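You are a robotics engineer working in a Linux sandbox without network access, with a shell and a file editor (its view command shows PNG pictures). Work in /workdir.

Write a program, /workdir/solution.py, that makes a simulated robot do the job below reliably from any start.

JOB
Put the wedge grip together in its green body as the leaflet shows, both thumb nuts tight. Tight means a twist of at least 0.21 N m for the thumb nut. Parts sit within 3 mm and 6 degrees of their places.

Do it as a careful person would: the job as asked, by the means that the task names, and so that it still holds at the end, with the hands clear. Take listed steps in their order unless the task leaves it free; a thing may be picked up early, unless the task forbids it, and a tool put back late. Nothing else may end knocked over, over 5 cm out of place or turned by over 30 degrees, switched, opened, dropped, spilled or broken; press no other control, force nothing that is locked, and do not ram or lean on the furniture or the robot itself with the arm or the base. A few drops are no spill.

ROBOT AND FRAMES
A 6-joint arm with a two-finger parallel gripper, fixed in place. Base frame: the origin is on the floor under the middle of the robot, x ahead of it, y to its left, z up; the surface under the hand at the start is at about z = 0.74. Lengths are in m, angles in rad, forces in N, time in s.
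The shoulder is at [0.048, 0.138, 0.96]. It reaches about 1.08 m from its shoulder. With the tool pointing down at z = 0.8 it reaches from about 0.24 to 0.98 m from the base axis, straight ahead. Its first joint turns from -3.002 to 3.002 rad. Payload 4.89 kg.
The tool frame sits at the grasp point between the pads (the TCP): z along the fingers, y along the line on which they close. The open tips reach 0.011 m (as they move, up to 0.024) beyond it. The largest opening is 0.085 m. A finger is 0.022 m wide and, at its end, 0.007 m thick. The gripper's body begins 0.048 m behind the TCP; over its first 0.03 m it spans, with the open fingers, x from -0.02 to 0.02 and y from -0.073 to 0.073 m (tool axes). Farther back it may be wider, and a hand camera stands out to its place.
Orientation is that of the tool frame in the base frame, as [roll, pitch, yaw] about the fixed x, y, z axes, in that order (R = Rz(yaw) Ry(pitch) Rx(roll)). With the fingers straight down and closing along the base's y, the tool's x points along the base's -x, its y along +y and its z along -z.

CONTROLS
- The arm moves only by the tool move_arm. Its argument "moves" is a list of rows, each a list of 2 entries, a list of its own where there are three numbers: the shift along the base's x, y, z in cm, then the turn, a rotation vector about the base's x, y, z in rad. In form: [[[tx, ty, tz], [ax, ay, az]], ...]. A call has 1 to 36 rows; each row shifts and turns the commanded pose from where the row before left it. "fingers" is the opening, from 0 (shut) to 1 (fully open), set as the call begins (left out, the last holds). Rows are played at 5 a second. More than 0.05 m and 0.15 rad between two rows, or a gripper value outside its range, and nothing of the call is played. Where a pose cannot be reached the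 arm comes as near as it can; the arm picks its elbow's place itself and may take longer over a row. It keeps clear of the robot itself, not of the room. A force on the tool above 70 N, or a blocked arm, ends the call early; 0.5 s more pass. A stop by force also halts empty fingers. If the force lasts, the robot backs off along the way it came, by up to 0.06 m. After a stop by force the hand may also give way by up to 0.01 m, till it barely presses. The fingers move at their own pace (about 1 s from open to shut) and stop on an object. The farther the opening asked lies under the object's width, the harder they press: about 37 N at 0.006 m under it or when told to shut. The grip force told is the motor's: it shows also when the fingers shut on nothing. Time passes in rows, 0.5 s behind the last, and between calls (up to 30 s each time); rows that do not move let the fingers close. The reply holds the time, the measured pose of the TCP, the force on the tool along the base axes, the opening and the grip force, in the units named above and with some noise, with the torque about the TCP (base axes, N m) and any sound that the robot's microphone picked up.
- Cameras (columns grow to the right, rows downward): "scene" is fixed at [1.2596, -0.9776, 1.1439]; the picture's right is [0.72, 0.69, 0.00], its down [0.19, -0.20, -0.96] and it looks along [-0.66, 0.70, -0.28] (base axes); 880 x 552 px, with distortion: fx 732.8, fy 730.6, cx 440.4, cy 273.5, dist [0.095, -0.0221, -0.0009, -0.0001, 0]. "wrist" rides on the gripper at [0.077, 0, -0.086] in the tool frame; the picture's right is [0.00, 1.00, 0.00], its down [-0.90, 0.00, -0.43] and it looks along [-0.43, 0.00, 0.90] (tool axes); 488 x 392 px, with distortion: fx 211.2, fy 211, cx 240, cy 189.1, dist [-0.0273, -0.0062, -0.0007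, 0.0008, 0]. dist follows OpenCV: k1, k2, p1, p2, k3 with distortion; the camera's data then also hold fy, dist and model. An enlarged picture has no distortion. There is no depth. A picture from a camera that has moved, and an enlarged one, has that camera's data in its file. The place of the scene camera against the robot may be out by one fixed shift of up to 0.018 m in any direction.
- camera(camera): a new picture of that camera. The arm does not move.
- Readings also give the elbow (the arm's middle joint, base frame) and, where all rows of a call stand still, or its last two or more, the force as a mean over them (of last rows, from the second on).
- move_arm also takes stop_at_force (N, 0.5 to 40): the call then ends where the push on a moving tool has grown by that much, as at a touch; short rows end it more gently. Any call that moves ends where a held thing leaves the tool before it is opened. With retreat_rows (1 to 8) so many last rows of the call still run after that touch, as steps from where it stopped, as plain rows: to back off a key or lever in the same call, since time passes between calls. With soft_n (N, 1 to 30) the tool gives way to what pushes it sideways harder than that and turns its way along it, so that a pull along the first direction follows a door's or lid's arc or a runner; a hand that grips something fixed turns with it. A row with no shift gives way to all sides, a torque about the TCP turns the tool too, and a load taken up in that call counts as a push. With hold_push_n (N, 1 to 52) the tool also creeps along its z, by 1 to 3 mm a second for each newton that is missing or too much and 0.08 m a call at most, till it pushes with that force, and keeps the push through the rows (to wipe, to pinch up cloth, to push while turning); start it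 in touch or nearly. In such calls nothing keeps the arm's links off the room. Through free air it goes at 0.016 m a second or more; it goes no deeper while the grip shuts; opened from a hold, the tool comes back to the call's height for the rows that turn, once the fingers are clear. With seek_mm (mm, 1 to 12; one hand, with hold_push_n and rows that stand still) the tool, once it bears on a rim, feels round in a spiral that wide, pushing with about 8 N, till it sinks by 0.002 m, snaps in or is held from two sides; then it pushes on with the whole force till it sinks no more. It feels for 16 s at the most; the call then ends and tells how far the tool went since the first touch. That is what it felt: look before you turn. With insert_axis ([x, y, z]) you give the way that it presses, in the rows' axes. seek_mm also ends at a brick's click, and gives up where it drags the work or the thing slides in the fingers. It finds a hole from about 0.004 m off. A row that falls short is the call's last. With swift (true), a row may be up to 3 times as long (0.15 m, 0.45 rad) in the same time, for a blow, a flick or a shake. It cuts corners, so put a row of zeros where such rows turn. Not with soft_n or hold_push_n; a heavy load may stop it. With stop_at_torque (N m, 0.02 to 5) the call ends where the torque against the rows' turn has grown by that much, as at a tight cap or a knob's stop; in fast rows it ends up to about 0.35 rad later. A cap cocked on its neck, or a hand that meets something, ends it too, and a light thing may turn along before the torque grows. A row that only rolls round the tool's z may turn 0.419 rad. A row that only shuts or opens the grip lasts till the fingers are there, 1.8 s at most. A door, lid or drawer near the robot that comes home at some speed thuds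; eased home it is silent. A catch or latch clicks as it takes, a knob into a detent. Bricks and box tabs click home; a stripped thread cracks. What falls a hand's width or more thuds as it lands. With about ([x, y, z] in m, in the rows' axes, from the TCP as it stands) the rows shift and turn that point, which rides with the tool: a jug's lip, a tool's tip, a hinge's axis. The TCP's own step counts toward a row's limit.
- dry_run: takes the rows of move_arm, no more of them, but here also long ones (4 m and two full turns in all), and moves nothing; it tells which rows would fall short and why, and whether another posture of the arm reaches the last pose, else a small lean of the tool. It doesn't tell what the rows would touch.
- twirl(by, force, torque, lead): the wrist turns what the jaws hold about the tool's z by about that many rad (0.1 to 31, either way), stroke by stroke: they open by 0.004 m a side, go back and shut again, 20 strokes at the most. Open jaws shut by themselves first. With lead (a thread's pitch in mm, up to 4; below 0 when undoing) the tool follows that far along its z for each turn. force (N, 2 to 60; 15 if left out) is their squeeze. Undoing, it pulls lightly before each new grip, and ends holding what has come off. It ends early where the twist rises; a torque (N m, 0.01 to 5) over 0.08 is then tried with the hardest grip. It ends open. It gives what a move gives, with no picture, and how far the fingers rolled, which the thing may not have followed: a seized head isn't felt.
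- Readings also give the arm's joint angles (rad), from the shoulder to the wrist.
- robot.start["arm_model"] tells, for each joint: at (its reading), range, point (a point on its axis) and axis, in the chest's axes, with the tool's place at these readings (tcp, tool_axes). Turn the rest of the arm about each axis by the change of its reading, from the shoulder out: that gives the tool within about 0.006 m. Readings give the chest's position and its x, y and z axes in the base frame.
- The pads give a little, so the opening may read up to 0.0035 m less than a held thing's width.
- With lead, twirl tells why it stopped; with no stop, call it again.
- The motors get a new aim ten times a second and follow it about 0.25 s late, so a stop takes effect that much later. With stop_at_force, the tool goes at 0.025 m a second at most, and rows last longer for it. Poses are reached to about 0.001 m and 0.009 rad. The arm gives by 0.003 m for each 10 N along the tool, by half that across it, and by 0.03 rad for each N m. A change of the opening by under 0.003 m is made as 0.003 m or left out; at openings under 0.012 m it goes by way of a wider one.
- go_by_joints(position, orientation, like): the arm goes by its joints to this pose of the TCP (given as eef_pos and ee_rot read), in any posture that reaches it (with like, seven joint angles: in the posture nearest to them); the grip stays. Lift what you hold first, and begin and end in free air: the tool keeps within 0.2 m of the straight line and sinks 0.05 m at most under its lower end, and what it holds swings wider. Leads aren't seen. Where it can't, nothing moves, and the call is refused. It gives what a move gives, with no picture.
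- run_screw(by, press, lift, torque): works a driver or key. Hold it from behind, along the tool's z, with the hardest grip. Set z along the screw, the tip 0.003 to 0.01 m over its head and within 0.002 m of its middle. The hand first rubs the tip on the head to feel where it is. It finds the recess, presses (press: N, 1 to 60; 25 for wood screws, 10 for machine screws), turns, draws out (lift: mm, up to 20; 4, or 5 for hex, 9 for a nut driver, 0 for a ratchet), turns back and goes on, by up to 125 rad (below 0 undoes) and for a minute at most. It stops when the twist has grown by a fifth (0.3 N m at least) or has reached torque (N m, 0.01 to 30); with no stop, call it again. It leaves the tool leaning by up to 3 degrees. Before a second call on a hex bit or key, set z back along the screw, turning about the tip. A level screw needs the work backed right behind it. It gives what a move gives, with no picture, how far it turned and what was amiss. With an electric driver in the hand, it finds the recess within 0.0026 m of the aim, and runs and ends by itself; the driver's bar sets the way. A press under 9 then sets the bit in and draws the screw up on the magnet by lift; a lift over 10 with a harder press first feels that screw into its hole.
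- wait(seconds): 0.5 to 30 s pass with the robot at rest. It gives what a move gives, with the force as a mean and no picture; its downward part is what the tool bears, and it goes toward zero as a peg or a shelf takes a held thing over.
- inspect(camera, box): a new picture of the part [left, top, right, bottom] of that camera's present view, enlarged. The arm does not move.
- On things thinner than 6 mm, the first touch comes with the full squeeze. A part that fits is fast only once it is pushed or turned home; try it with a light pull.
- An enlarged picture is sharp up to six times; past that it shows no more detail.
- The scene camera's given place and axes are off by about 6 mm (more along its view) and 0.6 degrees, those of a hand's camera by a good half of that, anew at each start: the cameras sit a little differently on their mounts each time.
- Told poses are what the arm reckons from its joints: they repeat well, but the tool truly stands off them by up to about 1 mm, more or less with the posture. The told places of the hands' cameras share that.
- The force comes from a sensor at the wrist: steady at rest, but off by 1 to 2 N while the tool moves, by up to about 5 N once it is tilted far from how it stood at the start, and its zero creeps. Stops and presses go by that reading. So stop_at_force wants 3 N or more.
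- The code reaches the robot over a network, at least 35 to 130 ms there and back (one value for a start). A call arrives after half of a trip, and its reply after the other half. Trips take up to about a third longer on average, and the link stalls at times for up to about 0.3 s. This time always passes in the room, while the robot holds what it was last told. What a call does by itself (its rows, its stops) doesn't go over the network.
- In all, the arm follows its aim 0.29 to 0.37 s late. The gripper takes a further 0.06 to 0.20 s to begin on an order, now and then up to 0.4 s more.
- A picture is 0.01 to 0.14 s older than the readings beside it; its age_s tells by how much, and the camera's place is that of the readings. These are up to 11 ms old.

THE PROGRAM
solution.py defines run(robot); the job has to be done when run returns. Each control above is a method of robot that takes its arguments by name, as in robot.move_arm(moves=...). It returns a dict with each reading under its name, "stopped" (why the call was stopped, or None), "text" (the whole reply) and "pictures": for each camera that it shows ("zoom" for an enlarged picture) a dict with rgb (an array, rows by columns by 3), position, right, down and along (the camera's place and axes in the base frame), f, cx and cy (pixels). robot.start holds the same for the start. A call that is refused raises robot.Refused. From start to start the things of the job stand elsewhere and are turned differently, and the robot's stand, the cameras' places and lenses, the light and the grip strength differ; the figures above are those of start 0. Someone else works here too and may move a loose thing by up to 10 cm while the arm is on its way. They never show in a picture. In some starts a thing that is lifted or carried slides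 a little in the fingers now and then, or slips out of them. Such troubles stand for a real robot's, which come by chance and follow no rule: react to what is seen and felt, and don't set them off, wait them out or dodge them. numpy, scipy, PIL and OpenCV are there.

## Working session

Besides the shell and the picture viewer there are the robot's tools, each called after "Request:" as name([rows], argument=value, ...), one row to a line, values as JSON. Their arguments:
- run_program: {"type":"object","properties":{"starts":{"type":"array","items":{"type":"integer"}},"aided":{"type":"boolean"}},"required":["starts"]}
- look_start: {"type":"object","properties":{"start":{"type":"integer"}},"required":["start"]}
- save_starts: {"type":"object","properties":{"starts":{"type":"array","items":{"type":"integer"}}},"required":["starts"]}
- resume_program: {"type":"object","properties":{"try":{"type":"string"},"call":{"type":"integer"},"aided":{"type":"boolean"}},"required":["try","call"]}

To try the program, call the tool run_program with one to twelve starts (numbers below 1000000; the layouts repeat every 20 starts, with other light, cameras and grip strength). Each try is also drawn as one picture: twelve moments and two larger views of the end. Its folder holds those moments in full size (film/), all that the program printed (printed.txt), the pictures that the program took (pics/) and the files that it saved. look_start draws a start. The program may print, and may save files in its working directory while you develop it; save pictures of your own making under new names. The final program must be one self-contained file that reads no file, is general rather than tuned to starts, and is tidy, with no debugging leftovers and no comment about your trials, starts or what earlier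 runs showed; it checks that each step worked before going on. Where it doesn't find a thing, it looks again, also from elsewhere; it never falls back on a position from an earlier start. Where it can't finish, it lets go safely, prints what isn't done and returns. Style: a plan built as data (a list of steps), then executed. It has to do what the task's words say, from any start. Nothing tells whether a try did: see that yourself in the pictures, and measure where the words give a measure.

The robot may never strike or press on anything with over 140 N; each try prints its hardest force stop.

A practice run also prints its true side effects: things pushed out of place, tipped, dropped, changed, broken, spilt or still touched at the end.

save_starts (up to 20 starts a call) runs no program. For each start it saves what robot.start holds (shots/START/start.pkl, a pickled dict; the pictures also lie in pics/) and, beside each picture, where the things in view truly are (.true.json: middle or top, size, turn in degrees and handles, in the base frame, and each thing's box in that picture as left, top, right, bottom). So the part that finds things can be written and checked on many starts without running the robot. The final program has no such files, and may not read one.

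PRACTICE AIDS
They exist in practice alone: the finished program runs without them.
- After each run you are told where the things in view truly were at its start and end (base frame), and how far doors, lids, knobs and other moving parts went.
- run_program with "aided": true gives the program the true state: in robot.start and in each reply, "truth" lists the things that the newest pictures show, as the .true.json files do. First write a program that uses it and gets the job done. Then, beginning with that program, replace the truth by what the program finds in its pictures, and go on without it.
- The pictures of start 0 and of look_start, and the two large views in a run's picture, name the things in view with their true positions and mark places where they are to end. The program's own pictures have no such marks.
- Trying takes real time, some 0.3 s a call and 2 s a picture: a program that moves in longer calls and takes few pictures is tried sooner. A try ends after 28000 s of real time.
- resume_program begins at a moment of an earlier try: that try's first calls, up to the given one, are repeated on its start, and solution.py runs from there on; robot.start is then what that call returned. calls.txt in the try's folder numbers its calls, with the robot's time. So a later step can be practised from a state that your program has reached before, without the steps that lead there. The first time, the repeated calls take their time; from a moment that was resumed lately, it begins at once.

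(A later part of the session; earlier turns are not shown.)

View /workdir/runs/002_start0/pics/001_zoom.png

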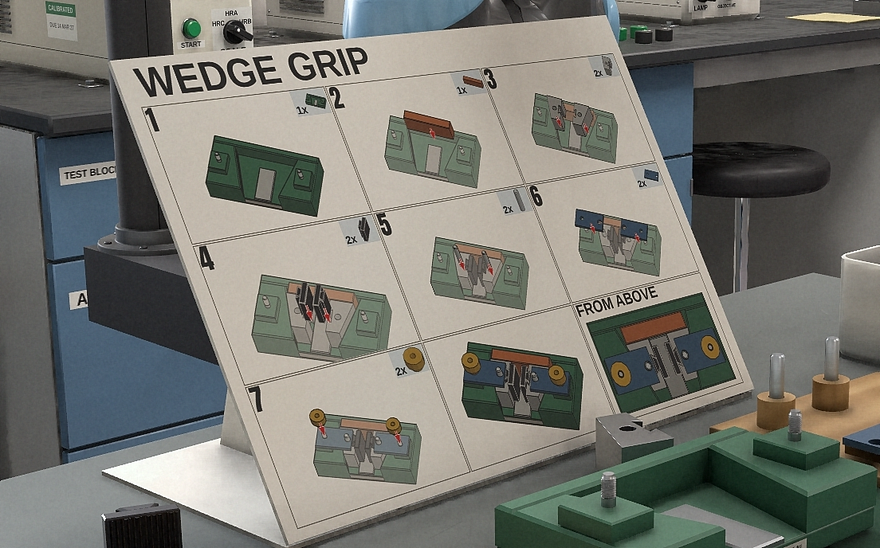

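View /workdir/runs/002_start0/pics/007_zoom.png

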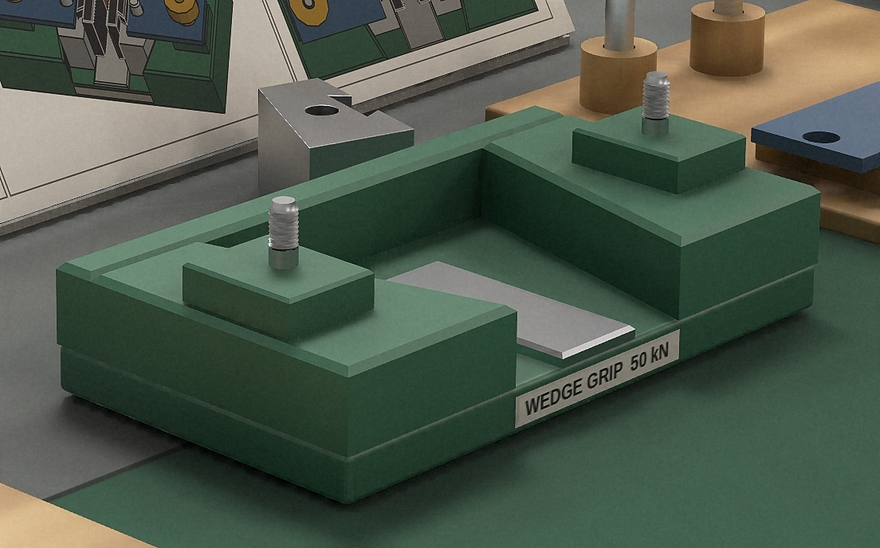

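View /workdir/runs/002_start0/pics/008_zoom.png

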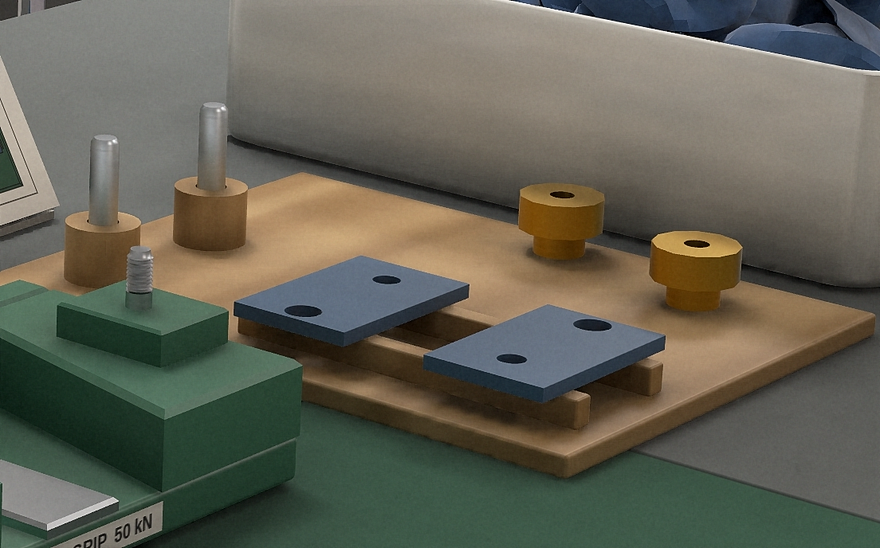

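View /workdir/runs/002_start0/pics/009_zoom.png

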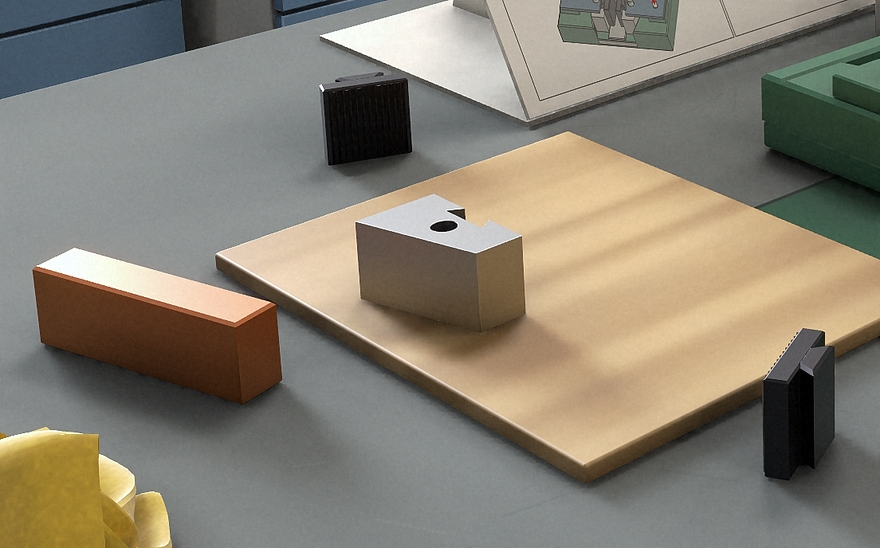

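View /workdir/runs/002_start0/pics/002_zoom.png

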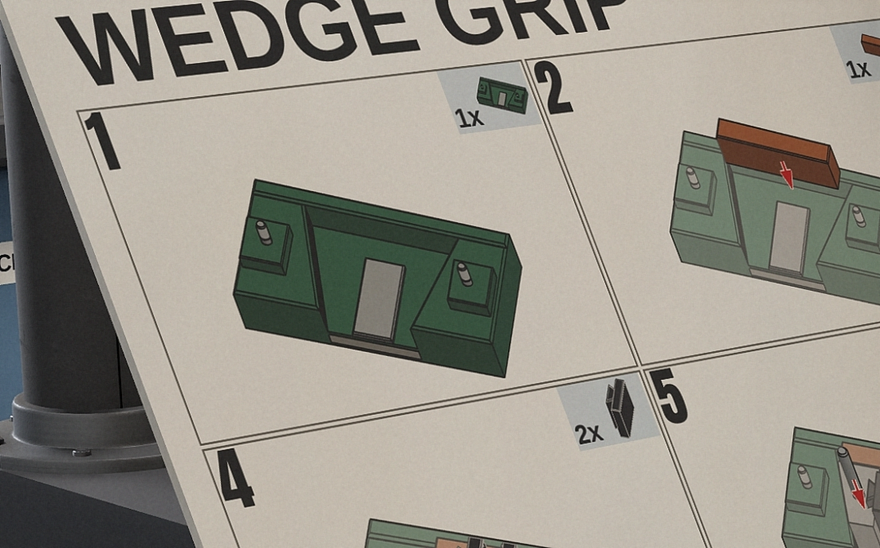

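View /workdir/runs/002_start0/pics/003_zoom.png

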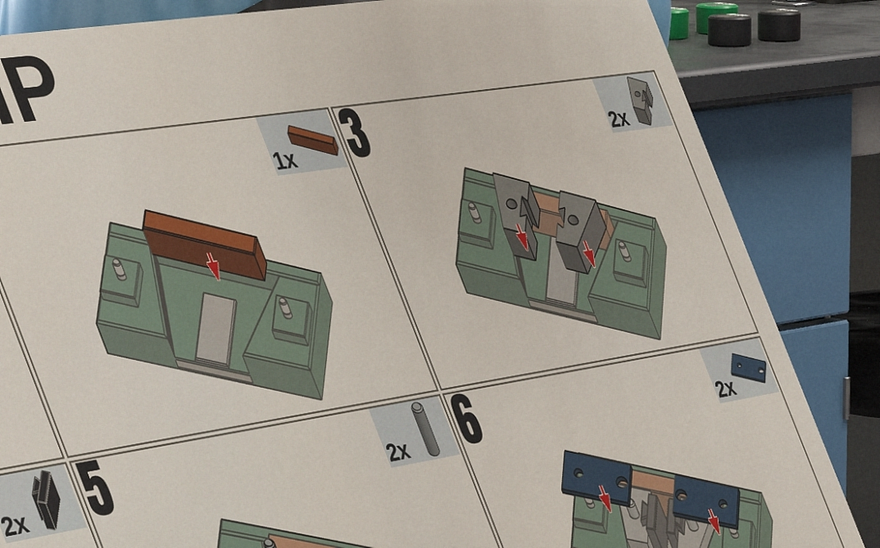

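View /workdir/runs/002_start0/pics/004_zoom.png

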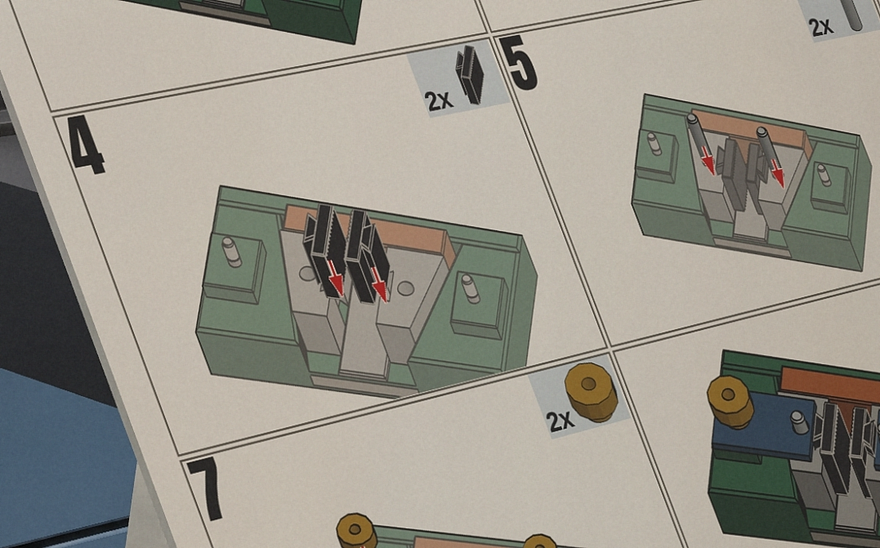

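View /workdir/runs/002_start0/pics/005_zoom.png

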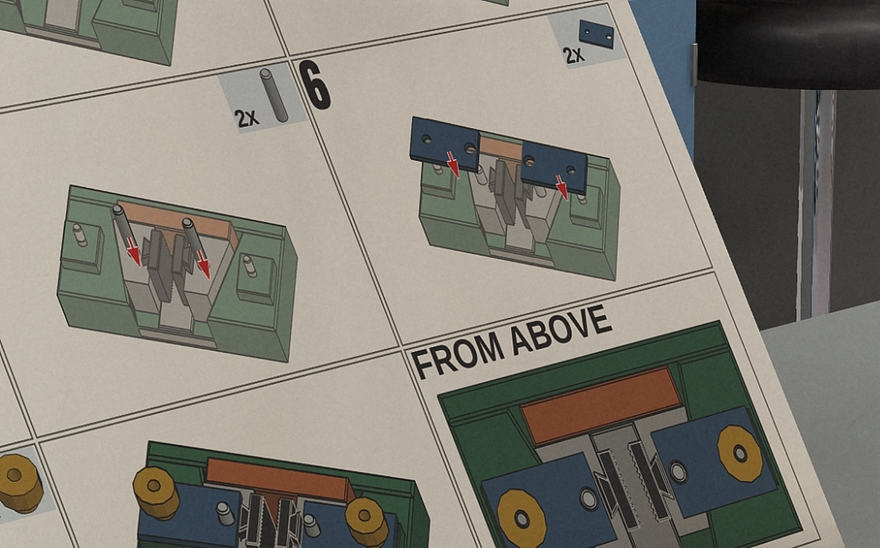

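View /workdir/runs/002_start0/pics/006_zoom.png

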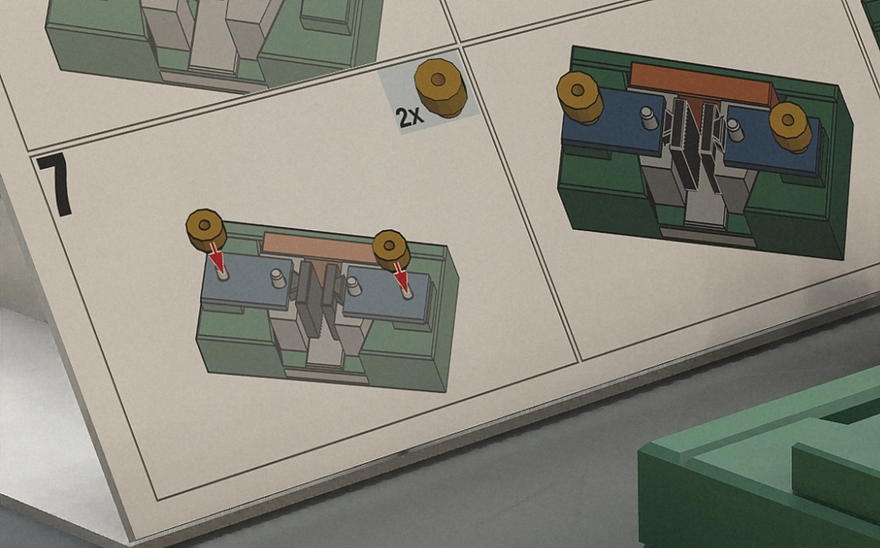

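View /workdir/runs/002_start0/film.png

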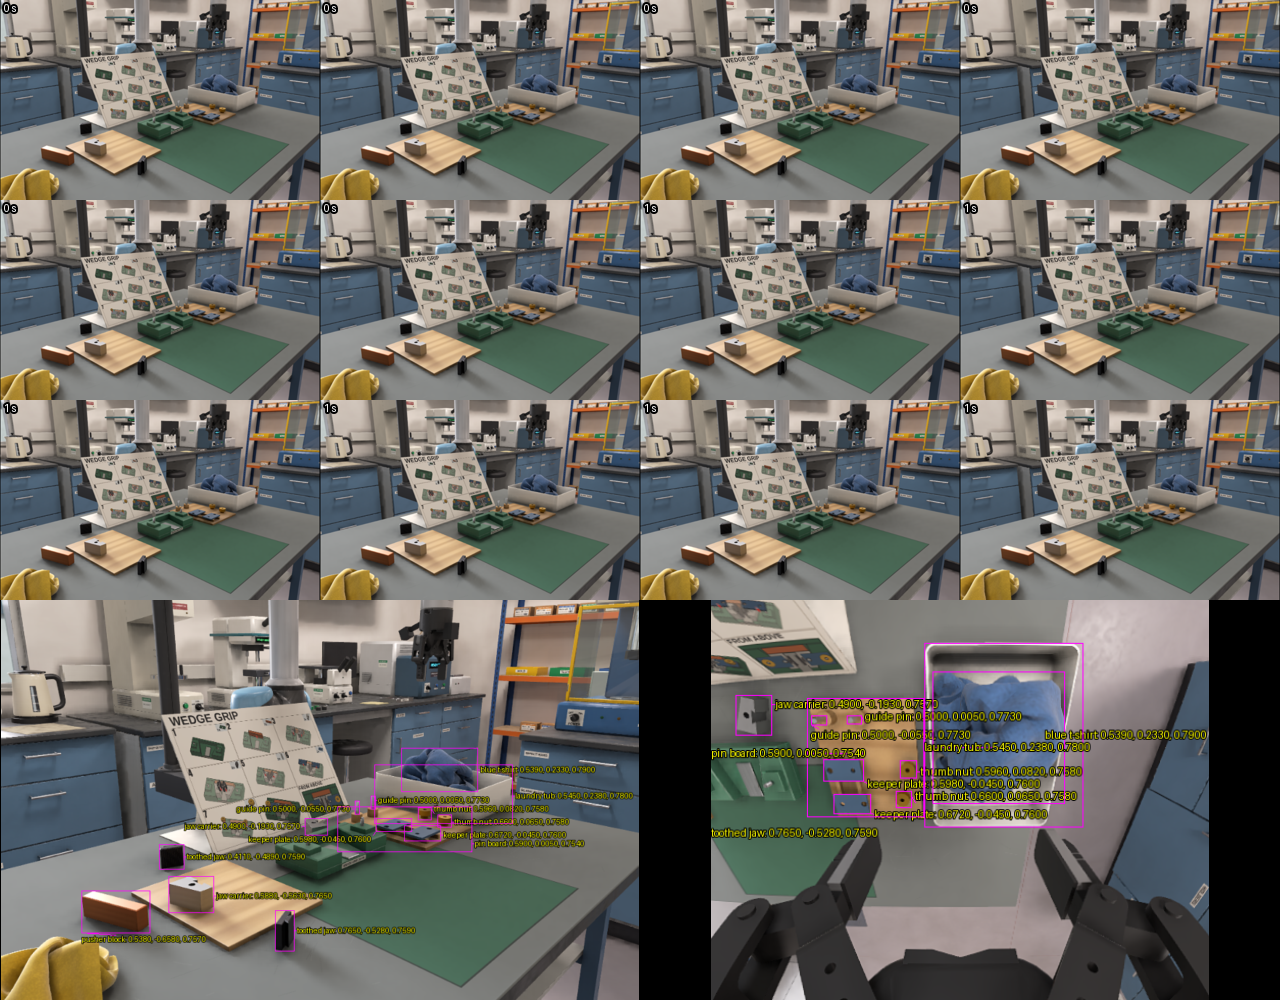

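```bash
cd /workdir; mkdir -p tools view; cat > tools/summ.py <<'EOF'
import json,glob,pickle,numpy as np
for s in range(20):
    try: d=pickle.load(open(f'shots/{s}/start.pkl','rb'))
    except Exception as e: continue
    print('== start',s,d['eef_pos'],d['ee_rot'],'chest',d['chest position'],'scene',d['pictures']['scene']['position'],d['pictures']['scene']['along'],d['pictures']['scene']['f'],d['pictures']['wrist']['f'], d['pictures']['scene']['rgb'].shape, d['pictures']['wrist']['rgb'].shape)
    T={}
    for c in ('scene','wrist'):
        for t in json.load(open(f'shots/{s}/pics/000_{c}.true.json'))['things']:
            T[(t['name'],tuple(t['centre']))]=t
    for k,t in T.items():
        print('   ',t['name'],t['centre'],t.get('size'),t.get('yaw'),t.get('tilt'))
EOF
python3 tools/summ.py
```

```text
== start 0 [0.5324, 0.1747, 1.074] [3.142, 0.0, -3.141] chest [-0.0002, -0.0, 0.96] scene [ 1.2596 -0.9776  1.1439] [-0.6622  0.6956 -0.2787] 732.8 211.2 (552, 880, 3) (392, 488, 3)
    pusher block [0.538, -0.658, 0.757] [0.106, 0.021, 0.034] 17.0 0
    jaw carrier [0.588, -0.563, 0.765] [0.038, 0.06, 0.034] -89.0 180
    toothed jaw [0.765, -0.528, 0.759] [0.016, 0.04, 0.039] 28.0 0
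    jaw carrier [0.49, -0.193, 0.757] [0.038, 0.06, 0.034] -106.0 0
    toothed jaw [0.411, -0.489, 0.759] [0.016, 0.04, 0.039] 159.0 0
    guide pin [0.5, -0.055, 0.773] [0.01, 0.01, 0.05] 90.0 0
    keeper plate [0.672, -0.045, 0.76] [0.07, 0.044, 0.005] -90.0 0
    guide pin [0.5, 0.005, 0.773] [0.01, 0.01, 0.05] 90.0 0
    keeper plate [0.598, -0.045, 0.76] [0.07, 0.044, 0.005] 90.0 0
    thumb nut [0.66, 0.065, 0.758] [0.03, 0.03, 0.021] 90.0 0
    thumb nut [0.596, 0.082, 0.758] [0.03, 0.03, 0.021] 50.0 0
    blue t-shirt [0.539, 0.233, 0.79] None None None
    laundry tub [0.545, 0.238, 0.78] [0.21, 0.29, 0.08] 90.0 0
    pin board [0.59, 0.005, 0.754] [0.19, 0.24, 0.028] 90.0 0
== start 1 [0.3241, 0.4604, 1.0773] [3.141, 0.002, 3.142] chest [0.0002, -0.0, 0.9601] scene [1.5749 0.1103 1.124 ] [-0.9483  0.1875 -0.2562] 732.8 211.2 (552, 880, 3) (392, 488, 3)
    pusher block [0.774, -0.042, 0.757] [0.106, 0.021, 0.034] -31.0 0
    jaw carrier [0.887, 0.086, 0.765] [0.038, 0.06, 0.034] -38.0 180
    toothed jaw [0.868, 0.017, 0.767] [0.016, 0.04, 0.039] -162.0 0
    jaw carrier [0.9, 0.237, 0.765] [0.038, 0.06, 0.034] -8.0 0
    toothed jaw [0.823, 0.053, 0.767] [0.016, 0.04, 0.039] -99.0 0
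    guide pin [0.463, 0.385, 0.773] [0.01, 0.01, 0.05] 135.0 0
    keeper plate [0.578, 0.514, 0.76] [0.07, 0.044, 0.005] -45.0 0
    guide pin [0.421, 0.428, 0.773] [0.01, 0.01, 0.05] 135.0 0
    keeper plate [0.525, 0.462, 0.76] [0.07, 0.044, 0.005] 135.0 0
    thumb nut [0.512, 0.567, 0.758] [0.03, 0.03, 0.021] 161.0 0
    thumb nut [0.428, 0.52, 0.758] [0.03, 0.03, 0.021] 135.0 0
    blue t-shirt [0.286, 0.617, 0.79] None None None
    laundry tub [0.288, 0.624, 0.78] [0.21, 0.29, 0.08] 135.0 0
    pin board [0.484, 0.492, 0.754] [0.19, 0.24, 0.028] 135.0 0
    wedge grip leaflet [0.47, 0.138, 0.873] [0.42, 0.193, 0.265] 136.0 0
== start 2 [0.6284, -0.0252, 1.0677] [-3.141, 0.0, 3.142] chest [-0.0001, -0.0001, 0.9599] scene [ 1.2644 -0.7739  1.0832] [-0.7163  0.6585 -0.2309] 732.8 211.2 (552, 880, 3) (392, 488, 3)
    pusher block [0.517, -0.286, 0.75] [0.106, 0.021, 0.034] -176.0 90
    jaw carrier [0.578, -0.463, 0.765] [0.038, 0.06, 0.034] -90.0 180
    toothed jaw [0.402, -0.391, 0.759] [0.016, 0.04, 0.039] 98.0 0
    jaw carrier [0.675, -0.388, 0.765] [0.038, 0.06, 0.034] -74.0 0
    toothed jaw [0.612, -0.576, 0.759] [0.016, 0.04, 0.039] 103.0 0
    guide pin [0.5, 0.045, 0.773] [0.01, 0.01, 0.05] 90.0 0
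    keeper plate [0.672, 0.055, 0.76] [0.07, 0.044, 0.005] -90.0 0
    guide pin [0.5, 0.105, 0.773] [0.01, 0.01, 0.05] 90.0 0
    keeper plate [0.598, 0.055, 0.76] [0.07, 0.044, 0.005] 90.0 0
    thumb nut [0.645, 0.177, 0.758] [0.03, 0.03, 0.021] -102.0 0
    thumb nut [0.564, 0.181, 0.758] [0.03, 0.03, 0.021] 103.0 0
    grip body [0.599, -0.15, 0.774] [0.2, 0.111, 0.069] 90.0 0
    pin board [0.59, 0.105, 0.754] [0.19, 0.24, 0.028] 90.0 0
    wedge grip leaflet [0.331, -0.121, 0.873] [0.42, 0.193, 0.265] 92.0 0
== start 3 [0.5059, 0.141, 1.0896] [-3.141, 0.002, -3.141] chest [0.0, -0.0001, 0.9598] scene [0.2822 1.0639 1.259 ] [ 0.3712 -0.7869 -0.493 ] 656.6 211.2 (552, 880, 3) (392, 488, 3)
    pusher block [0.688, 0.195, 0.765] [0.106, 0.021, 0.034] 124.0 0
    jaw carrier [0.786, 0.118, 0.765] [0.038, 0.06, 0.034] -56.0 180
    toothed jaw [0.576, 0.206, 0.759] [0.016, 0.04, 0.039] -139.0 0
    jaw carrier [0.942, 0.171, 0.759] [0.038, 0.06, 0.034] 47.0 16
    toothed jaw [0.798, 0.223, 0.767] [0.016, 0.04, 0.039] -75.0 0
    guide pin [0.357, 0.421, 0.773] [0.01, 0.01, 0.05] 135.0 0
    keeper plate [0.472, 0.55, 0.76] [0.07, 0.044, 0.005] -45.0 0
    guide pin [0.315, 0.463, 0.773] [0.01, 0.01, 0.05] 135.0 0
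    keeper plate [0.419, 0.497, 0.76] [0.07, 0.044, 0.005] 135.0 0
    thumb nut [0.394, 0.605, 0.758] [0.03, 0.03, 0.021] 116.0 0
    thumb nut [0.33, 0.567, 0.758] [0.03, 0.03, 0.021] 91.0 0
    wedge grip leaflet [0.371, 0.171, 0.873] [0.42, 0.193, 0.265] 134.0 0
    grip body [0.565, 0.353, 0.774] [0.2, 0.111, 0.069] 135.0 0
    jaw board [0.764, 0.172, 0.744] [0.19, 0.25, 0.008] 124.0 0
== start 4 [0.4873, 0.2581, 1.0038] [-3.142, 0.0, 3.142] chest [-0.0, -0.0, 0.96] scene [1.399  0.0363 1.2583] [-0.8242  0.3149 -0.4706] 678.8 211.2 (552, 880, 3) (392, 488, 3)
    pusher block [0.618, 0.222, 0.757] [0.106, 0.021, 0.034] 116.0 0
    jaw carrier [0.842, 0.117, 0.765] [0.038, 0.06, 0.034] -45.0 180
    toothed jaw [0.872, 0.027, 0.759] [0.016, 0.04, 0.039] 26.0 0
    jaw carrier [0.859, 0.24, 0.765] [0.038, 0.06, 0.034] 108.0 0
    toothed jaw [0.607, -0.041, 0.759] [0.016, 0.04, 0.039] 53.0 0
    guide pin [0.428, 0.421, 0.773] [0.01, 0.01, 0.05] 135.0 0
    keeper plate [0.542, 0.55, 0.76] [0.07, 0.044, 0.005] -45.0 0
    guide pin [0.385, 0.463, 0.773] [0.01, 0.01, 0.05] 135.0 0
    keeper plate [0.49, 0.497, 0.76] [0.07, 0.044, 0.005] 135.0 0
    thumb nut [0.441, 0.613, 0.758] [0.03, 0.03, 0.021] 17.0 0
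    thumb nut [0.392, 0.555, 0.758] [0.03, 0.03, 0.021] 135.0 0
    wedge grip leaflet [0.443, 0.168, 0.873] [0.42, 0.193, 0.265] 133.0 0
    grip body [0.636, 0.353, 0.774] [0.2, 0.111, 0.069] 135.0 0
    pin board [0.449, 0.527, 0.754] [0.19, 0.24, 0.028] 135.0 0
    jaw board [0.81, 0.166, 0.744] [0.19, 0.25, 0.008] 135.0 0
== start 6 [0.6158, -0.1048, 1.0026] [-3.141, 0.0, 3.142] chest [0.0003, 0.0001, 0.9599] scene [ 0.8417 -1.1018  1.2138] [-0.2892  0.8557 -0.4291] 644.6 211.2 (552, 880, 3) (392, 488, 3)
    pusher block [0.347, -0.551, 0.757] [0.106, 0.021, 0.034] 85.0 0
    jaw carrier [0.574, -0.577, 0.765] [0.038, 0.06, 0.034] -92.0 180
    toothed jaw [0.533, -0.467, 0.767] [0.016, 0.04, 0.039] 154.0 0
    jaw carrier [0.731, -0.51, 0.762] [0.038, 0.06, 0.034] -17.0 11
    toothed jaw [0.745, -0.636, 0.759] [0.016, 0.04, 0.039] 134.0 0
    guide pin [0.5, -0.055, 0.773] [0.01, 0.01, 0.05] 90.0 0
    keeper plate [0.672, -0.045, 0.76] [0.07, 0.044, 0.005] -90.0 0
    guide pin [0.5, 0.005, 0.773] [0.01, 0.01, 0.05] 90.0 0
    keeper plate [0.598, -0.045, 0.76] [0.07, 0.044, 0.005] 90.0 0
    thumb nut [0.66, 0.065, 0.758] [0.03, 0.03, 0.021] 90.0 0
    thumb nut [0.611, 0.065, 0.758] [0.03, 0.03, 0.021] -147.0 0
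    pin board [0.59, 0.005, 0.754] [0.19, 0.24, 0.028] 90.0 0
    grip body [0.599, -0.25, 0.774] [0.2, 0.111, 0.069] 90.0 0
    wedge grip leaflet [0.345, -0.27, 0.873] [0.42, 0.193, 0.265] 89.0 0
    blue t-shirt [0.539, 0.234, 0.79] None None None
    laundry tub [0.545, 0.238, 0.78] [0.21, 0.29, 0.08] 90.0 0
== start 7 [0.5703, 0.0752, 1.0213] [3.141, 0.0, 3.14] chest [0.0001, -0.0001, 0.96] scene [1.0393 0.6005 1.2696] [-0.3634 -0.805  -0.469 ] 718.8 211.2 (552, 880, 3) (392, 488, 3)
    pusher block [0.478, -0.302, 0.765] [0.106, 0.021, 0.034] 75.0 0
    jaw carrier [0.565, -0.413, 0.765] [0.038, 0.06, 0.034] -93.0 180
    toothed jaw [0.759, -0.322, 0.759] [0.016, 0.04, 0.039] 83.0 0
    jaw carrier [0.652, -0.334, 0.765] [0.038, 0.06, 0.034] -32.0 0
    toothed jaw [0.628, -0.502, 0.759] [0.016, 0.04, 0.039] 129.0 0
    guide pin [0.499, 0.1, 0.773] [0.01, 0.01, 0.05] 88.0 0
    keeper plate [0.671, 0.103, 0.76] [0.07, 0.044, 0.005] -92.0 0
    guide pin [0.502, 0.16, 0.773] [0.01, 0.01, 0.05] 88.0 0
    keeper plate [0.597, 0.106, 0.76] [0.07, 0.044, 0.005] 88.0 0
    thumb nut [0.654, 0.179, 0.758] [0.03, 0.03, 0.021] 56.0 0
    thumb nut [0.588, 0.233, 0.758] [0.03, 0.03, 0.021] -11.0 0
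    pin board [0.592, 0.156, 0.754] [0.19, 0.24, 0.028] 88.0 0
    grip body [0.599, -0.1, 0.774] [0.2, 0.111, 0.069] 90.0 0
    wedge grip leaflet [0.365, -0.135, 0.873] [0.42, 0.193, 0.265] 88.0 0
    blue t-shirt [0.539, 0.383, 0.79] None None None
    laundry tub [0.545, 0.388, 0.78] [0.21, 0.29, 0.08] 90.0 0
== start 8 [0.6204, -0.0507, 1.068] [3.141, -0.002, -3.14] chest [-0.0001, 0.0001, 0.9599] scene [ 1.0243 -1.4081  1.2901] [-0.3146  0.8889 -0.333 ] 732.8 211.2 (552, 880, 3) (392, 488, 3)
    pusher block [0.667, -0.586, 0.762] [0.106, 0.021, 0.034] 115.0 5
    jaw carrier [0.578, -0.513, 0.765] [0.038, 0.06, 0.034] -90.0 180
    toothed jaw [0.573, -0.33, 0.748] [0.016, 0.04, 0.039] -97.0 90
    jaw carrier [0.505, -0.635, 0.757] [0.038, 0.06, 0.034] -111.0 0
    toothed jaw [0.445, -0.365, 0.748] [0.016, 0.04, 0.039] 111.0 90
    guide pin [0.5, -0.005, 0.773] [0.01, 0.01, 0.05] 90.0 0
    keeper plate [0.672, 0.005, 0.76] [0.07, 0.044, 0.005] -90.0 0
    guide pin [0.5, 0.055, 0.773] [0.01, 0.01, 0.05] 90.0 0
    keeper plate [0.598, 0.005, 0.76] [0.07, 0.044, 0.005] 90.0 0
    thumb nut [0.644, 0.123, 0.758] [0.03, 0.03, 0.021] -163.0 0
    thumb nut [0.57, 0.115, 0.758] [0.03, 0.03, 0.021] 90.0 0
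    pin board [0.59, 0.055, 0.754] [0.19, 0.24, 0.028] 90.0 0
    grip body [0.599, -0.2, 0.774] [0.2, 0.111, 0.069] 90.0 0
    wedge grip leaflet [0.328, -0.196, 0.873] [0.42, 0.193, 0.265] 89.0 0
    blue t-shirt [0.539, 0.284, 0.79] None None None
== start 9 [0.6142, 0.0158, 1.0111] [-3.141, 0.002, -3.141] chest [-0.0002, 0.0, 0.9598] scene [ 1.4872 -0.0247  1.1204] [-0.851   0.4267 -0.3062] 707.3 211.2 (552, 880, 3) (392, 488, 3)
    pusher block [0.747, 0.222, 0.765] [0.106, 0.021, 0.034] -107.0 0
    jaw carrier [0.877, 0.152, 0.765] [0.038, 0.06, 0.034] -45.0 180
    toothed jaw [0.924, 0.28, 0.767] [0.016, 0.04, 0.039] -162.0 0
    jaw carrier [0.936, 0.052, 0.757] [0.038, 0.06, 0.034] -166.0 0
    toothed jaw [0.802, 0.123, 0.767] [0.016, 0.04, 0.039] 71.0 0
    guide pin [0.463, 0.456, 0.773] [0.01, 0.01, 0.05] 135.0 0
    keeper plate [0.578, 0.585, 0.76] [0.07, 0.044, 0.005] -45.0 0
    guide pin [0.421, 0.499, 0.773] [0.01, 0.01, 0.05] 135.0 0
    keeper plate [0.525, 0.532, 0.76] [0.07, 0.044, 0.005] 135.0 0
    thumb nut [0.491, 0.654, 0.758] [0.03, 0.03, 0.021] 135.0 0
    thumb nut [0.428, 0.591, 0.758] [0.03, 0.03, 0.021] 135.0 0
    wedge grip leaflet [0.483, 0.209, 0.873] [0.42, 0.193, 0.265] 133.0 0
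    jaw board [0.845, 0.202, 0.744] [0.19, 0.25, 0.008] 135.0 0
== start 10 [0.2271, 0.4997, 1.0946] [3.142, 0.0, 3.14] chest [0.0, -0.0001, 0.9599] scene [1.5812 0.0271 1.1707] [-0.9142  0.2505 -0.3185] 732.8 211.2 (552, 880, 3) (392, 488, 3)
    pusher block [0.679, 0.152, 0.75] [0.106, 0.021, 0.034] 39.0 90
    jaw carrier [0.842, 0.046, 0.765] [0.038, 0.06, 0.034] -45.0 180
    toothed jaw [0.892, 0.207, 0.765] [0.016, 0.04, 0.039] 140.0 18
    jaw carrier [0.918, -0.021, 0.757] [0.038, 0.06, 0.034] -6.0 0
    toothed jaw [0.961, 0.187, 0.759] [0.016, 0.04, 0.039] -130.0 0
    guide pin [0.428, 0.35, 0.773] [0.01, 0.01, 0.05] 135.0 0
    keeper plate [0.542, 0.479, 0.76] [0.07, 0.044, 0.005] -45.0 0
    guide pin [0.385, 0.392, 0.773] [0.01, 0.01, 0.05] 135.0 0
    keeper plate [0.49, 0.426, 0.76] [0.07, 0.044, 0.005] 135.0 0
    thumb nut [0.421, 0.527, 0.758] [0.03, 0.03, 0.021] -72.0 0
    thumb nut [0.392, 0.484, 0.758] [0.03, 0.03, 0.021] 135.0 0
    blue t-shirt [0.251, 0.581, 0.79] None None None
    laundry tub [0.252, 0.589, 0.78] [0.21, 0.29, 0.08] 135.0 0
    pin board [0.449, 0.456, 0.754] [0.19, 0.24, 0.028] 135.0 0
== start 11 [0.3088, 0.4919, 1.0757] [-3.14, 0.0, -3.141] chest [-0.0002, -0.0001, 0.9599] scene [1.5697 0.2201 1.1439] [-0.9292  0.1814 -0.3221] 725.4 211.2 (552, 880, 3) (392, 488, 3)
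    pusher block [0.792, 0.15, 0.765] [0.106, 0.021, 0.034] 147.0 0
    jaw carrier [0.889, 0.192, 0.765] [0.038, 0.06, 0.034] -33.0 180
    toothed jaw [1.009, 0.316, 0.748] [0.016, 0.04, 0.039] 60.0 90
    jaw carrier [0.74, 0.061, 0.757] [0.038, 0.06, 0.034] 63.0 0
    toothed jaw [0.725, 0.26, 0.748] [0.016, 0.04, 0.039] -5.0 90
    guide pin [0.428, 0.492, 0.773] [0.01, 0.01, 0.05] 135.0 0
    keeper plate [0.542, 0.62, 0.76] [0.07, 0.044, 0.005] -45.0 0
    guide pin [0.385, 0.534, 0.773] [0.01, 0.01, 0.05] 135.0 0
    keeper plate [0.49, 0.568, 0.76] [0.07, 0.044, 0.005] 135.0 0
    thumb nut [0.471, 0.663, 0.758] [0.03, 0.03, 0.021] 65.0 0
    thumb nut [0.392, 0.626, 0.758] [0.03, 0.03, 0.021] 135.0 0
    wedge grip leaflet [0.432, 0.265, 0.873] [0.42, 0.193, 0.265] 131.0 0
    blue t-shirt [0.251, 0.723, 0.79] None None None
    pin board [0.449, 0.598, 0.754] [0.19, 0.24, 0.028] 135.0 0
    laundry tub [0.252, 0.73, 0.78] [0.21, 0.29, 0.08] 135.0 0
== start 12 [0.5194, 0.267, 1.008] [-3.141, 0.0, -3.141] chest [0.0002, 0.0, 0.9599] scene [0.5925 1.5668 1.2865] [ 0.0635 -0.943  -0.3267] 732.8 211.2 (552, 880, 3) (392, 488, 3)
    pusher block [0.633, 0.11, 0.765] [0.106, 0.021, 0.034] -35.0 0
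    jaw carrier [0.771, 0.117, 0.765] [0.038, 0.06, 0.034] -45.0 180
    toothed jaw [0.853, 0.29, 0.759] [0.016, 0.04, 0.039] 77.0 0
    jaw carrier [0.806, 0.207, 0.765] [0.038, 0.06, 0.034] 93.0 0
    toothed jaw [0.935, 0.178, 0.759] [0.016, 0.04, 0.039] 10.0 0
    guide pin [0.357, 0.421, 0.773] [0.01, 0.01, 0.05] 135.0 0
    keeper plate [0.472, 0.55, 0.76] [0.07, 0.044, 0.005] -45.0 0
    guide pin [0.315, 0.463, 0.773] [0.01, 0.01, 0.05] 135.0 0
    keeper plate [0.419, 0.497, 0.76] [0.07, 0.044, 0.005] 135.0 0
    thumb nut [0.385, 0.619, 0.758] [0.03, 0.03, 0.021] 135.0 0
    thumb nut [0.327, 0.587, 0.758] [0.03, 0.03, 0.021] -56.0 0
    wedge grip leaflet [0.374, 0.17, 0.873] [0.42, 0.193, 0.265] 136.0 0
    grip body [0.565, 0.353, 0.774] [0.2, 0.111, 0.069] 135.0 0
    jaw board [0.739, 0.166, 0.744] [0.19, 0.25, 0.008] 135.0 0
    pin board [0.378, 0.527, 0.754] [0.19, 0.24, 0.028] 135.0 0
== start 13 [0.5337, 0.0313, 1.057] [-3.141, 0.0, 3.142] chest [0.0001, 0.0002, 0.9599] scene [1.4705 0.3954 1.1684] [-0.9433 -0.0251 -0.3309] 720.4 211.2 (552, 880, 3) (392, 488, 3)
    pusher block [0.871, 0.231, 0.765] [0.106, 0.021, 0.034] -22.0 0
    jaw carrier [0.807, 0.152, 0.765] [0.038, 0.06, 0.034] -45.0 180
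    toothed jaw [0.588, -0.022, 0.759] [0.016, 0.04, 0.039] 179.0 0
    jaw carrier [0.725, 0.234, 0.765] [0.038, 0.06, 0.034] 135.0 0
    toothed jaw [0.822, 0.038, 0.759] [0.016, 0.04, 0.039] -2.0 0
    guide pin [0.392, 0.456, 0.773] [0.01, 0.01, 0.05] 135.0 0
    keeper plate [0.507, 0.585, 0.76] [0.07, 0.044, 0.005] -45.0 0
    guide pin [0.35, 0.499, 0.773] [0.01, 0.01, 0.05] 135.0 0
    keeper plate [0.455, 0.532, 0.76] [0.07, 0.044, 0.005] 135.0 0
    thumb nut [0.382, 0.635, 0.758] [0.03, 0.03, 0.021] -96.0 0
    thumb nut [0.357, 0.591, 0.758] [0.03, 0.03, 0.021] 135.0 0
    wedge grip leaflet [0.422, 0.198, 0.873] [0.42, 0.193, 0.265] 135.0 0
    jaw board [0.774, 0.202, 0.744] [0.19, 0.25, 0.008] 135.0 0
== start 14 [0.5749, -0.0319, 1.0567] [3.142, 0.0, 3.141] chest [0.0001, -0.0002, 0.96] scene [1.4569 0.1572 1.2452] [-0.8634  0.1908 -0.467 ] 644.7 211.2 (552, 880, 3) (392, 488, 3)
    pusher block [0.711, 0.132, 0.765] [0.106, 0.021, 0.034] 141.0 0
    jaw carrier [0.842, 0.117, 0.765] [0.038, 0.06, 0.034] -45.0 180
    toothed jaw [0.614, 0.204, 0.759] [0.016, 0.04, 0.039] -49.0 0
    jaw carrier [0.945, 0.066, 0.757] [0.038, 0.06, 0.034] 112.0 0
    toothed jaw [0.787, 0.07, 0.767] [0.016, 0.04, 0.039] 90.0 0
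    guide pin [0.428, 0.421, 0.773] [0.01, 0.01, 0.05] 135.0 0
    keeper plate [0.542, 0.55, 0.76] [0.07, 0.044, 0.005] -45.0 0
    guide pin [0.385, 0.463, 0.773] [0.01, 0.01, 0.05] 135.0 0
    keeper plate [0.49, 0.497, 0.76] [0.07, 0.044, 0.005] 135.0 0
    thumb nut [0.47, 0.607, 0.758] [0.03, 0.03, 0.021] 93.0 0
    thumb nut [0.392, 0.555, 0.758] [0.03, 0.03, 0.021] 135.0 0
    wedge grip leaflet [0.449, 0.154, 0.873] [0.42, 0.193, 0.265] 134.0 0
    jaw board [0.81, 0.166, 0.744] [0.19, 0.25, 0.008] 135.0 0
== start 15 [0.5276, -0.0524, 1.0479] [-3.141, -0.002, -3.14] chest [-0.0001, 0.0002, 0.9601] scene [0.4799 1.0749 1.1927] [ 0.3437 -0.8367 -0.4263] 639.2 211.2 (552, 880, 3) (392, 488, 3)
    pusher block [0.916, 0.009, 0.757] [0.106, 0.021, 0.034] 85.0 0
    jaw carrier [0.924, 0.126, 0.765] [0.038, 0.06, 0.034] -48.0 180
    toothed jaw [0.924, 0.262, 0.767] [0.016, 0.04, 0.039] 166.0 0
    jaw carrier [1.0, 0.205, 0.765] [0.038, 0.06, 0.034] -108.0 0
    toothed jaw [0.78, -0.036, 0.759] [0.016, 0.04, 0.039] -4.0 0
    guide pin [0.478, 0.415, 0.773] [0.01, 0.01, 0.05] 129.0 0
    keeper plate [0.605, 0.531, 0.76] [0.07, 0.044, 0.005] -51.0 0
    guide pin [0.44, 0.461, 0.773] [0.01, 0.01, 0.05] 129.0 0
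    keeper plate [0.548, 0.484, 0.76] [0.07, 0.044, 0.005] 129.0 0
    thumb nut [0.487, 0.588, 0.758] [0.03, 0.03, 0.021] -137.0 0
    thumb nut [0.457, 0.552, 0.758] [0.03, 0.03, 0.021] 129.0 0
    wedge grip leaflet [0.511, 0.171, 0.873] [0.42, 0.193, 0.265] 134.0 0
== start 16 [0.1871, 0.4408, 1.0868] [3.142, 0.0, 3.142] chest [0.0, 0.0002, 0.9599] scene [1.6411 0.1513 1.2856] [-0.8856  0.2007 -0.4188] 704.2 211.2 (552, 880, 3) (392, 488, 3)
    pusher block [0.688, 0.199, 0.757] [0.106, 0.021, 0.034] 127.0 0
    jaw carrier [0.927, 0.113, 0.765] [0.038, 0.06, 0.034] -41.0 180
    toothed jaw [1.002, 0.027, 0.759] [0.016, 0.04, 0.039] -72.0 0
    jaw carrier [1.03, 0.156, 0.763] [0.038, 0.06, 0.034] -139.0 11
    toothed jaw [0.895, 0.027, 0.767] [0.016, 0.04, 0.039] -126.0 0
    guide pin [0.517, 0.439, 0.773] [0.01, 0.01, 0.05] 135.0 0
    keeper plate [0.632, 0.568, 0.76] [0.07, 0.044, 0.005] -45.0 0
    guide pin [0.475, 0.482, 0.773] [0.01, 0.01, 0.05] 135.0 0
    keeper plate [0.58, 0.515, 0.76] [0.07, 0.044, 0.005] 135.0 0
    thumb nut [0.541, 0.65, 0.758] [0.03, 0.03, 0.021] 171.0 0
    thumb nut [0.492, 0.608, 0.758] [0.03, 0.03, 0.021] -23.0 0
    blue t-shirt [0.322, 0.652, 0.79] None None None
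    laundry tub [0.323, 0.66, 0.78] [0.21, 0.29, 0.08] 135.0 0
== start 17 [0.5686, 0.2086, 1.0088] [-3.141, 0.002, 3.142] chest [0.0, -0.0, 0.9601] scene [0.4427 1.2419 1.1667] [ 0.1855 -0.915  -0.3582] 713.7 211.2 (552, 880, 3) (392, 488, 3)
    pusher block [0.704, 0.113, 0.763] [0.106, 0.021, 0.034] -174.0 9
    jaw carrier [0.808, 0.191, 0.765] [0.038, 0.06, 0.034] -36.0 180
    toothed jaw [0.85, 0.116, 0.748] [0.016, 0.04, 0.039] 92.0 90
    jaw carrier [0.856, 0.249, 0.765] [0.038, 0.06, 0.034] 60.0 0
    toothed jaw [0.641, 0.241, 0.765] [0.016, 0.04, 0.039] -121.0 18
    guide pin [0.357, 0.491, 0.773] [0.01, 0.01, 0.05] 135.0 0
    keeper plate [0.472, 0.62, 0.76] [0.07, 0.044, 0.005] -45.0 0
    guide pin [0.315, 0.534, 0.773] [0.01, 0.01, 0.05] 135.0 0
    keeper plate [0.419, 0.568, 0.76] [0.07, 0.044, 0.005] 135.0 0
    thumb nut [0.385, 0.689, 0.758] [0.03, 0.03, 0.021] 135.0 0
    thumb nut [0.322, 0.626, 0.758] [0.03, 0.03, 0.021] 135.0 0
    wedge grip leaflet [0.39, 0.24, 0.873] [0.42, 0.193, 0.265] 135.0 0
    grip body [0.565, 0.424, 0.774] [0.2, 0.111, 0.069] 135.0 0
    jaw board [0.768, 0.234, 0.744] [0.19, 0.25, 0.008] 144.0 0
== start 18 [0.3268, 0.4915, 1.0664] [3.141, 0.0, 3.141] chest [-0.0, -0.0002, 0.96] scene [0.6069 1.161  1.1482] [-0.0162 -0.9497 -0.3128] 732.8 211.2 (552, 880, 3) (392, 488, 3)
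    pusher block [0.713, 0.158, 0.765] [0.106, 0.021, 0.034] 5.0 0
    jaw carrier [0.843, 0.075, 0.765] [0.038, 0.06, 0.034] -55.0 180
    toothed jaw [0.79, 0.031, 0.767] [0.016, 0.04, 0.039] -68.0 0
    jaw carrier [0.635, -0.075, 0.757] [0.038, 0.06, 0.034] -14.0 0
    toothed jaw [0.927, 0.098, 0.767] [0.016, 0.04, 0.039] 4.0 0
    guide pin [0.381, 0.374, 0.773] [0.01, 0.01, 0.05] 133.0 0
    keeper plate [0.5, 0.499, 0.76] [0.07, 0.044, 0.005] -47.0 0
    guide pin [0.34, 0.419, 0.773] [0.01, 0.01, 0.05] 133.0 0
    keeper plate [0.446, 0.448, 0.76] [0.07, 0.044, 0.005] 133.0 0
    thumb nut [0.417, 0.571, 0.758] [0.03, 0.03, 0.021] 133.0 0
    thumb nut [0.341, 0.527, 0.758] [0.03, 0.03, 0.021] -78.0 0
    blue t-shirt [0.216, 0.617, 0.79] None None None
    pin board [0.406, 0.48, 0.754] [0.19, 0.24, 0.028] 133.0 0
    laundry tub [0.217, 0.624, 0.78] [0.21, 0.29, 0.08] 135.0 0
    wedge grip leaflet [0.404, 0.13, 0.873] [0.42, 0.193, 0.265] 134.0 0
    grip body [0.601, 0.318, 0.774] [0.2, 0.111, 0.069] 135.0 0
== start 19 [0.5379, 0.1714, 1.0034] [3.141, 0.0, -3.14] chest [-0.0001, 0.0, 0.96] scene [1.0438 0.588  1.1654] [-0.4927 -0.8021 -0.3375] 732.8 211.2 (552, 880, 3) (392, 488, 3)
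    pusher block [0.387, -0.499, 0.757] [0.106, 0.021, 0.034] 121.0 0
    jaw carrier [0.597, -0.485, 0.765] [0.038, 0.06, 0.034] -111.0 180
    toothed jaw [0.467, -0.245, 0.759] [0.016, 0.04, 0.039] 165.0 0
    jaw carrier [0.748, -0.536, 0.762] [0.038, 0.06, 0.034] -144.0 9
    toothed jaw [0.711, -0.459, 0.767] [0.016, 0.04, 0.039] 144.0 0
    guide pin [0.507, 0.052, 0.773] [0.01, 0.01, 0.05] 87.0 0
    keeper plate [0.68, 0.052, 0.76] [0.07, 0.044, 0.005] -93.0 0
    guide pin [0.511, 0.112, 0.773] [0.01, 0.01, 0.05] 87.0 0
    keeper plate [0.606, 0.056, 0.76] [0.07, 0.044, 0.005] 87.0 0
    thumb nut [0.644, 0.16, 0.758] [0.03, 0.03, 0.021] -172.0 0
    thumb nut [0.584, 0.168, 0.758] [0.03, 0.03, 0.021] 87.0 0
    blue t-shirt [0.539, 0.334, 0.79] None None None
    pin board [0.601, 0.107, 0.754] [0.19, 0.24, 0.028] 87.0 0
    laundry tub [0.545, 0.338, 0.78] [0.21, 0.29, 0.08] 90.0 0
    grip body [0.599, -0.15, 0.774] [0.2, 0.111, 0.069] 90.0 0
```

```bash
cd /workdir; cat > tools/mont.py <<'EOF'
import sys,cv2,numpy as np
def mont(ims,cols,w=None):
    if w: ims=[cv2.resize(i,(w,int(i.shape[0]*w/i.shape[1])),interpolation=cv2.INTER_AREA if w<i.shape[1] else cv2.INTER_CUBIC) for i in ims]
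    H=max(i.shape[0] for i in ims);W=max(i.shape[1] for i in ims)
    rows=(len(ims)+cols-1)//cols
    out=np.zeros((rows*H,cols*W,3),np.uint8)
    for k,i in enumerate(ims):
        out[k//cols*H:k//cols*H+i.shape[0],k%cols*W:k%cols*W+i.shape[1]]=i
    return out
if __name__=='__main__':
    out,cols,w=sys.argv[1],int(sys.argv[2]),int(sys.argv[3])
    ims=[]
    for f in sys.argv[4:]:
        i=cv2.imread(f); cv2.putText(i,'/'.join(f.split('/')[-3::2]),(5,18),0,0.6,(0,255,255),2); ims.append(i)
    cv2.imwrite(out,mont(ims,cols,w))
EOF
python3 tools/mont.py view/a.png 3 660 shots/{1,2,3,4,6,7,8,9,10}/pics/000_scene.png; python3 tools/mont.py view/b.png 3 660 shots/{11,12,13,14,15,16,17,18,19}/pics/000_scene.png
```

```text
(no output)
```

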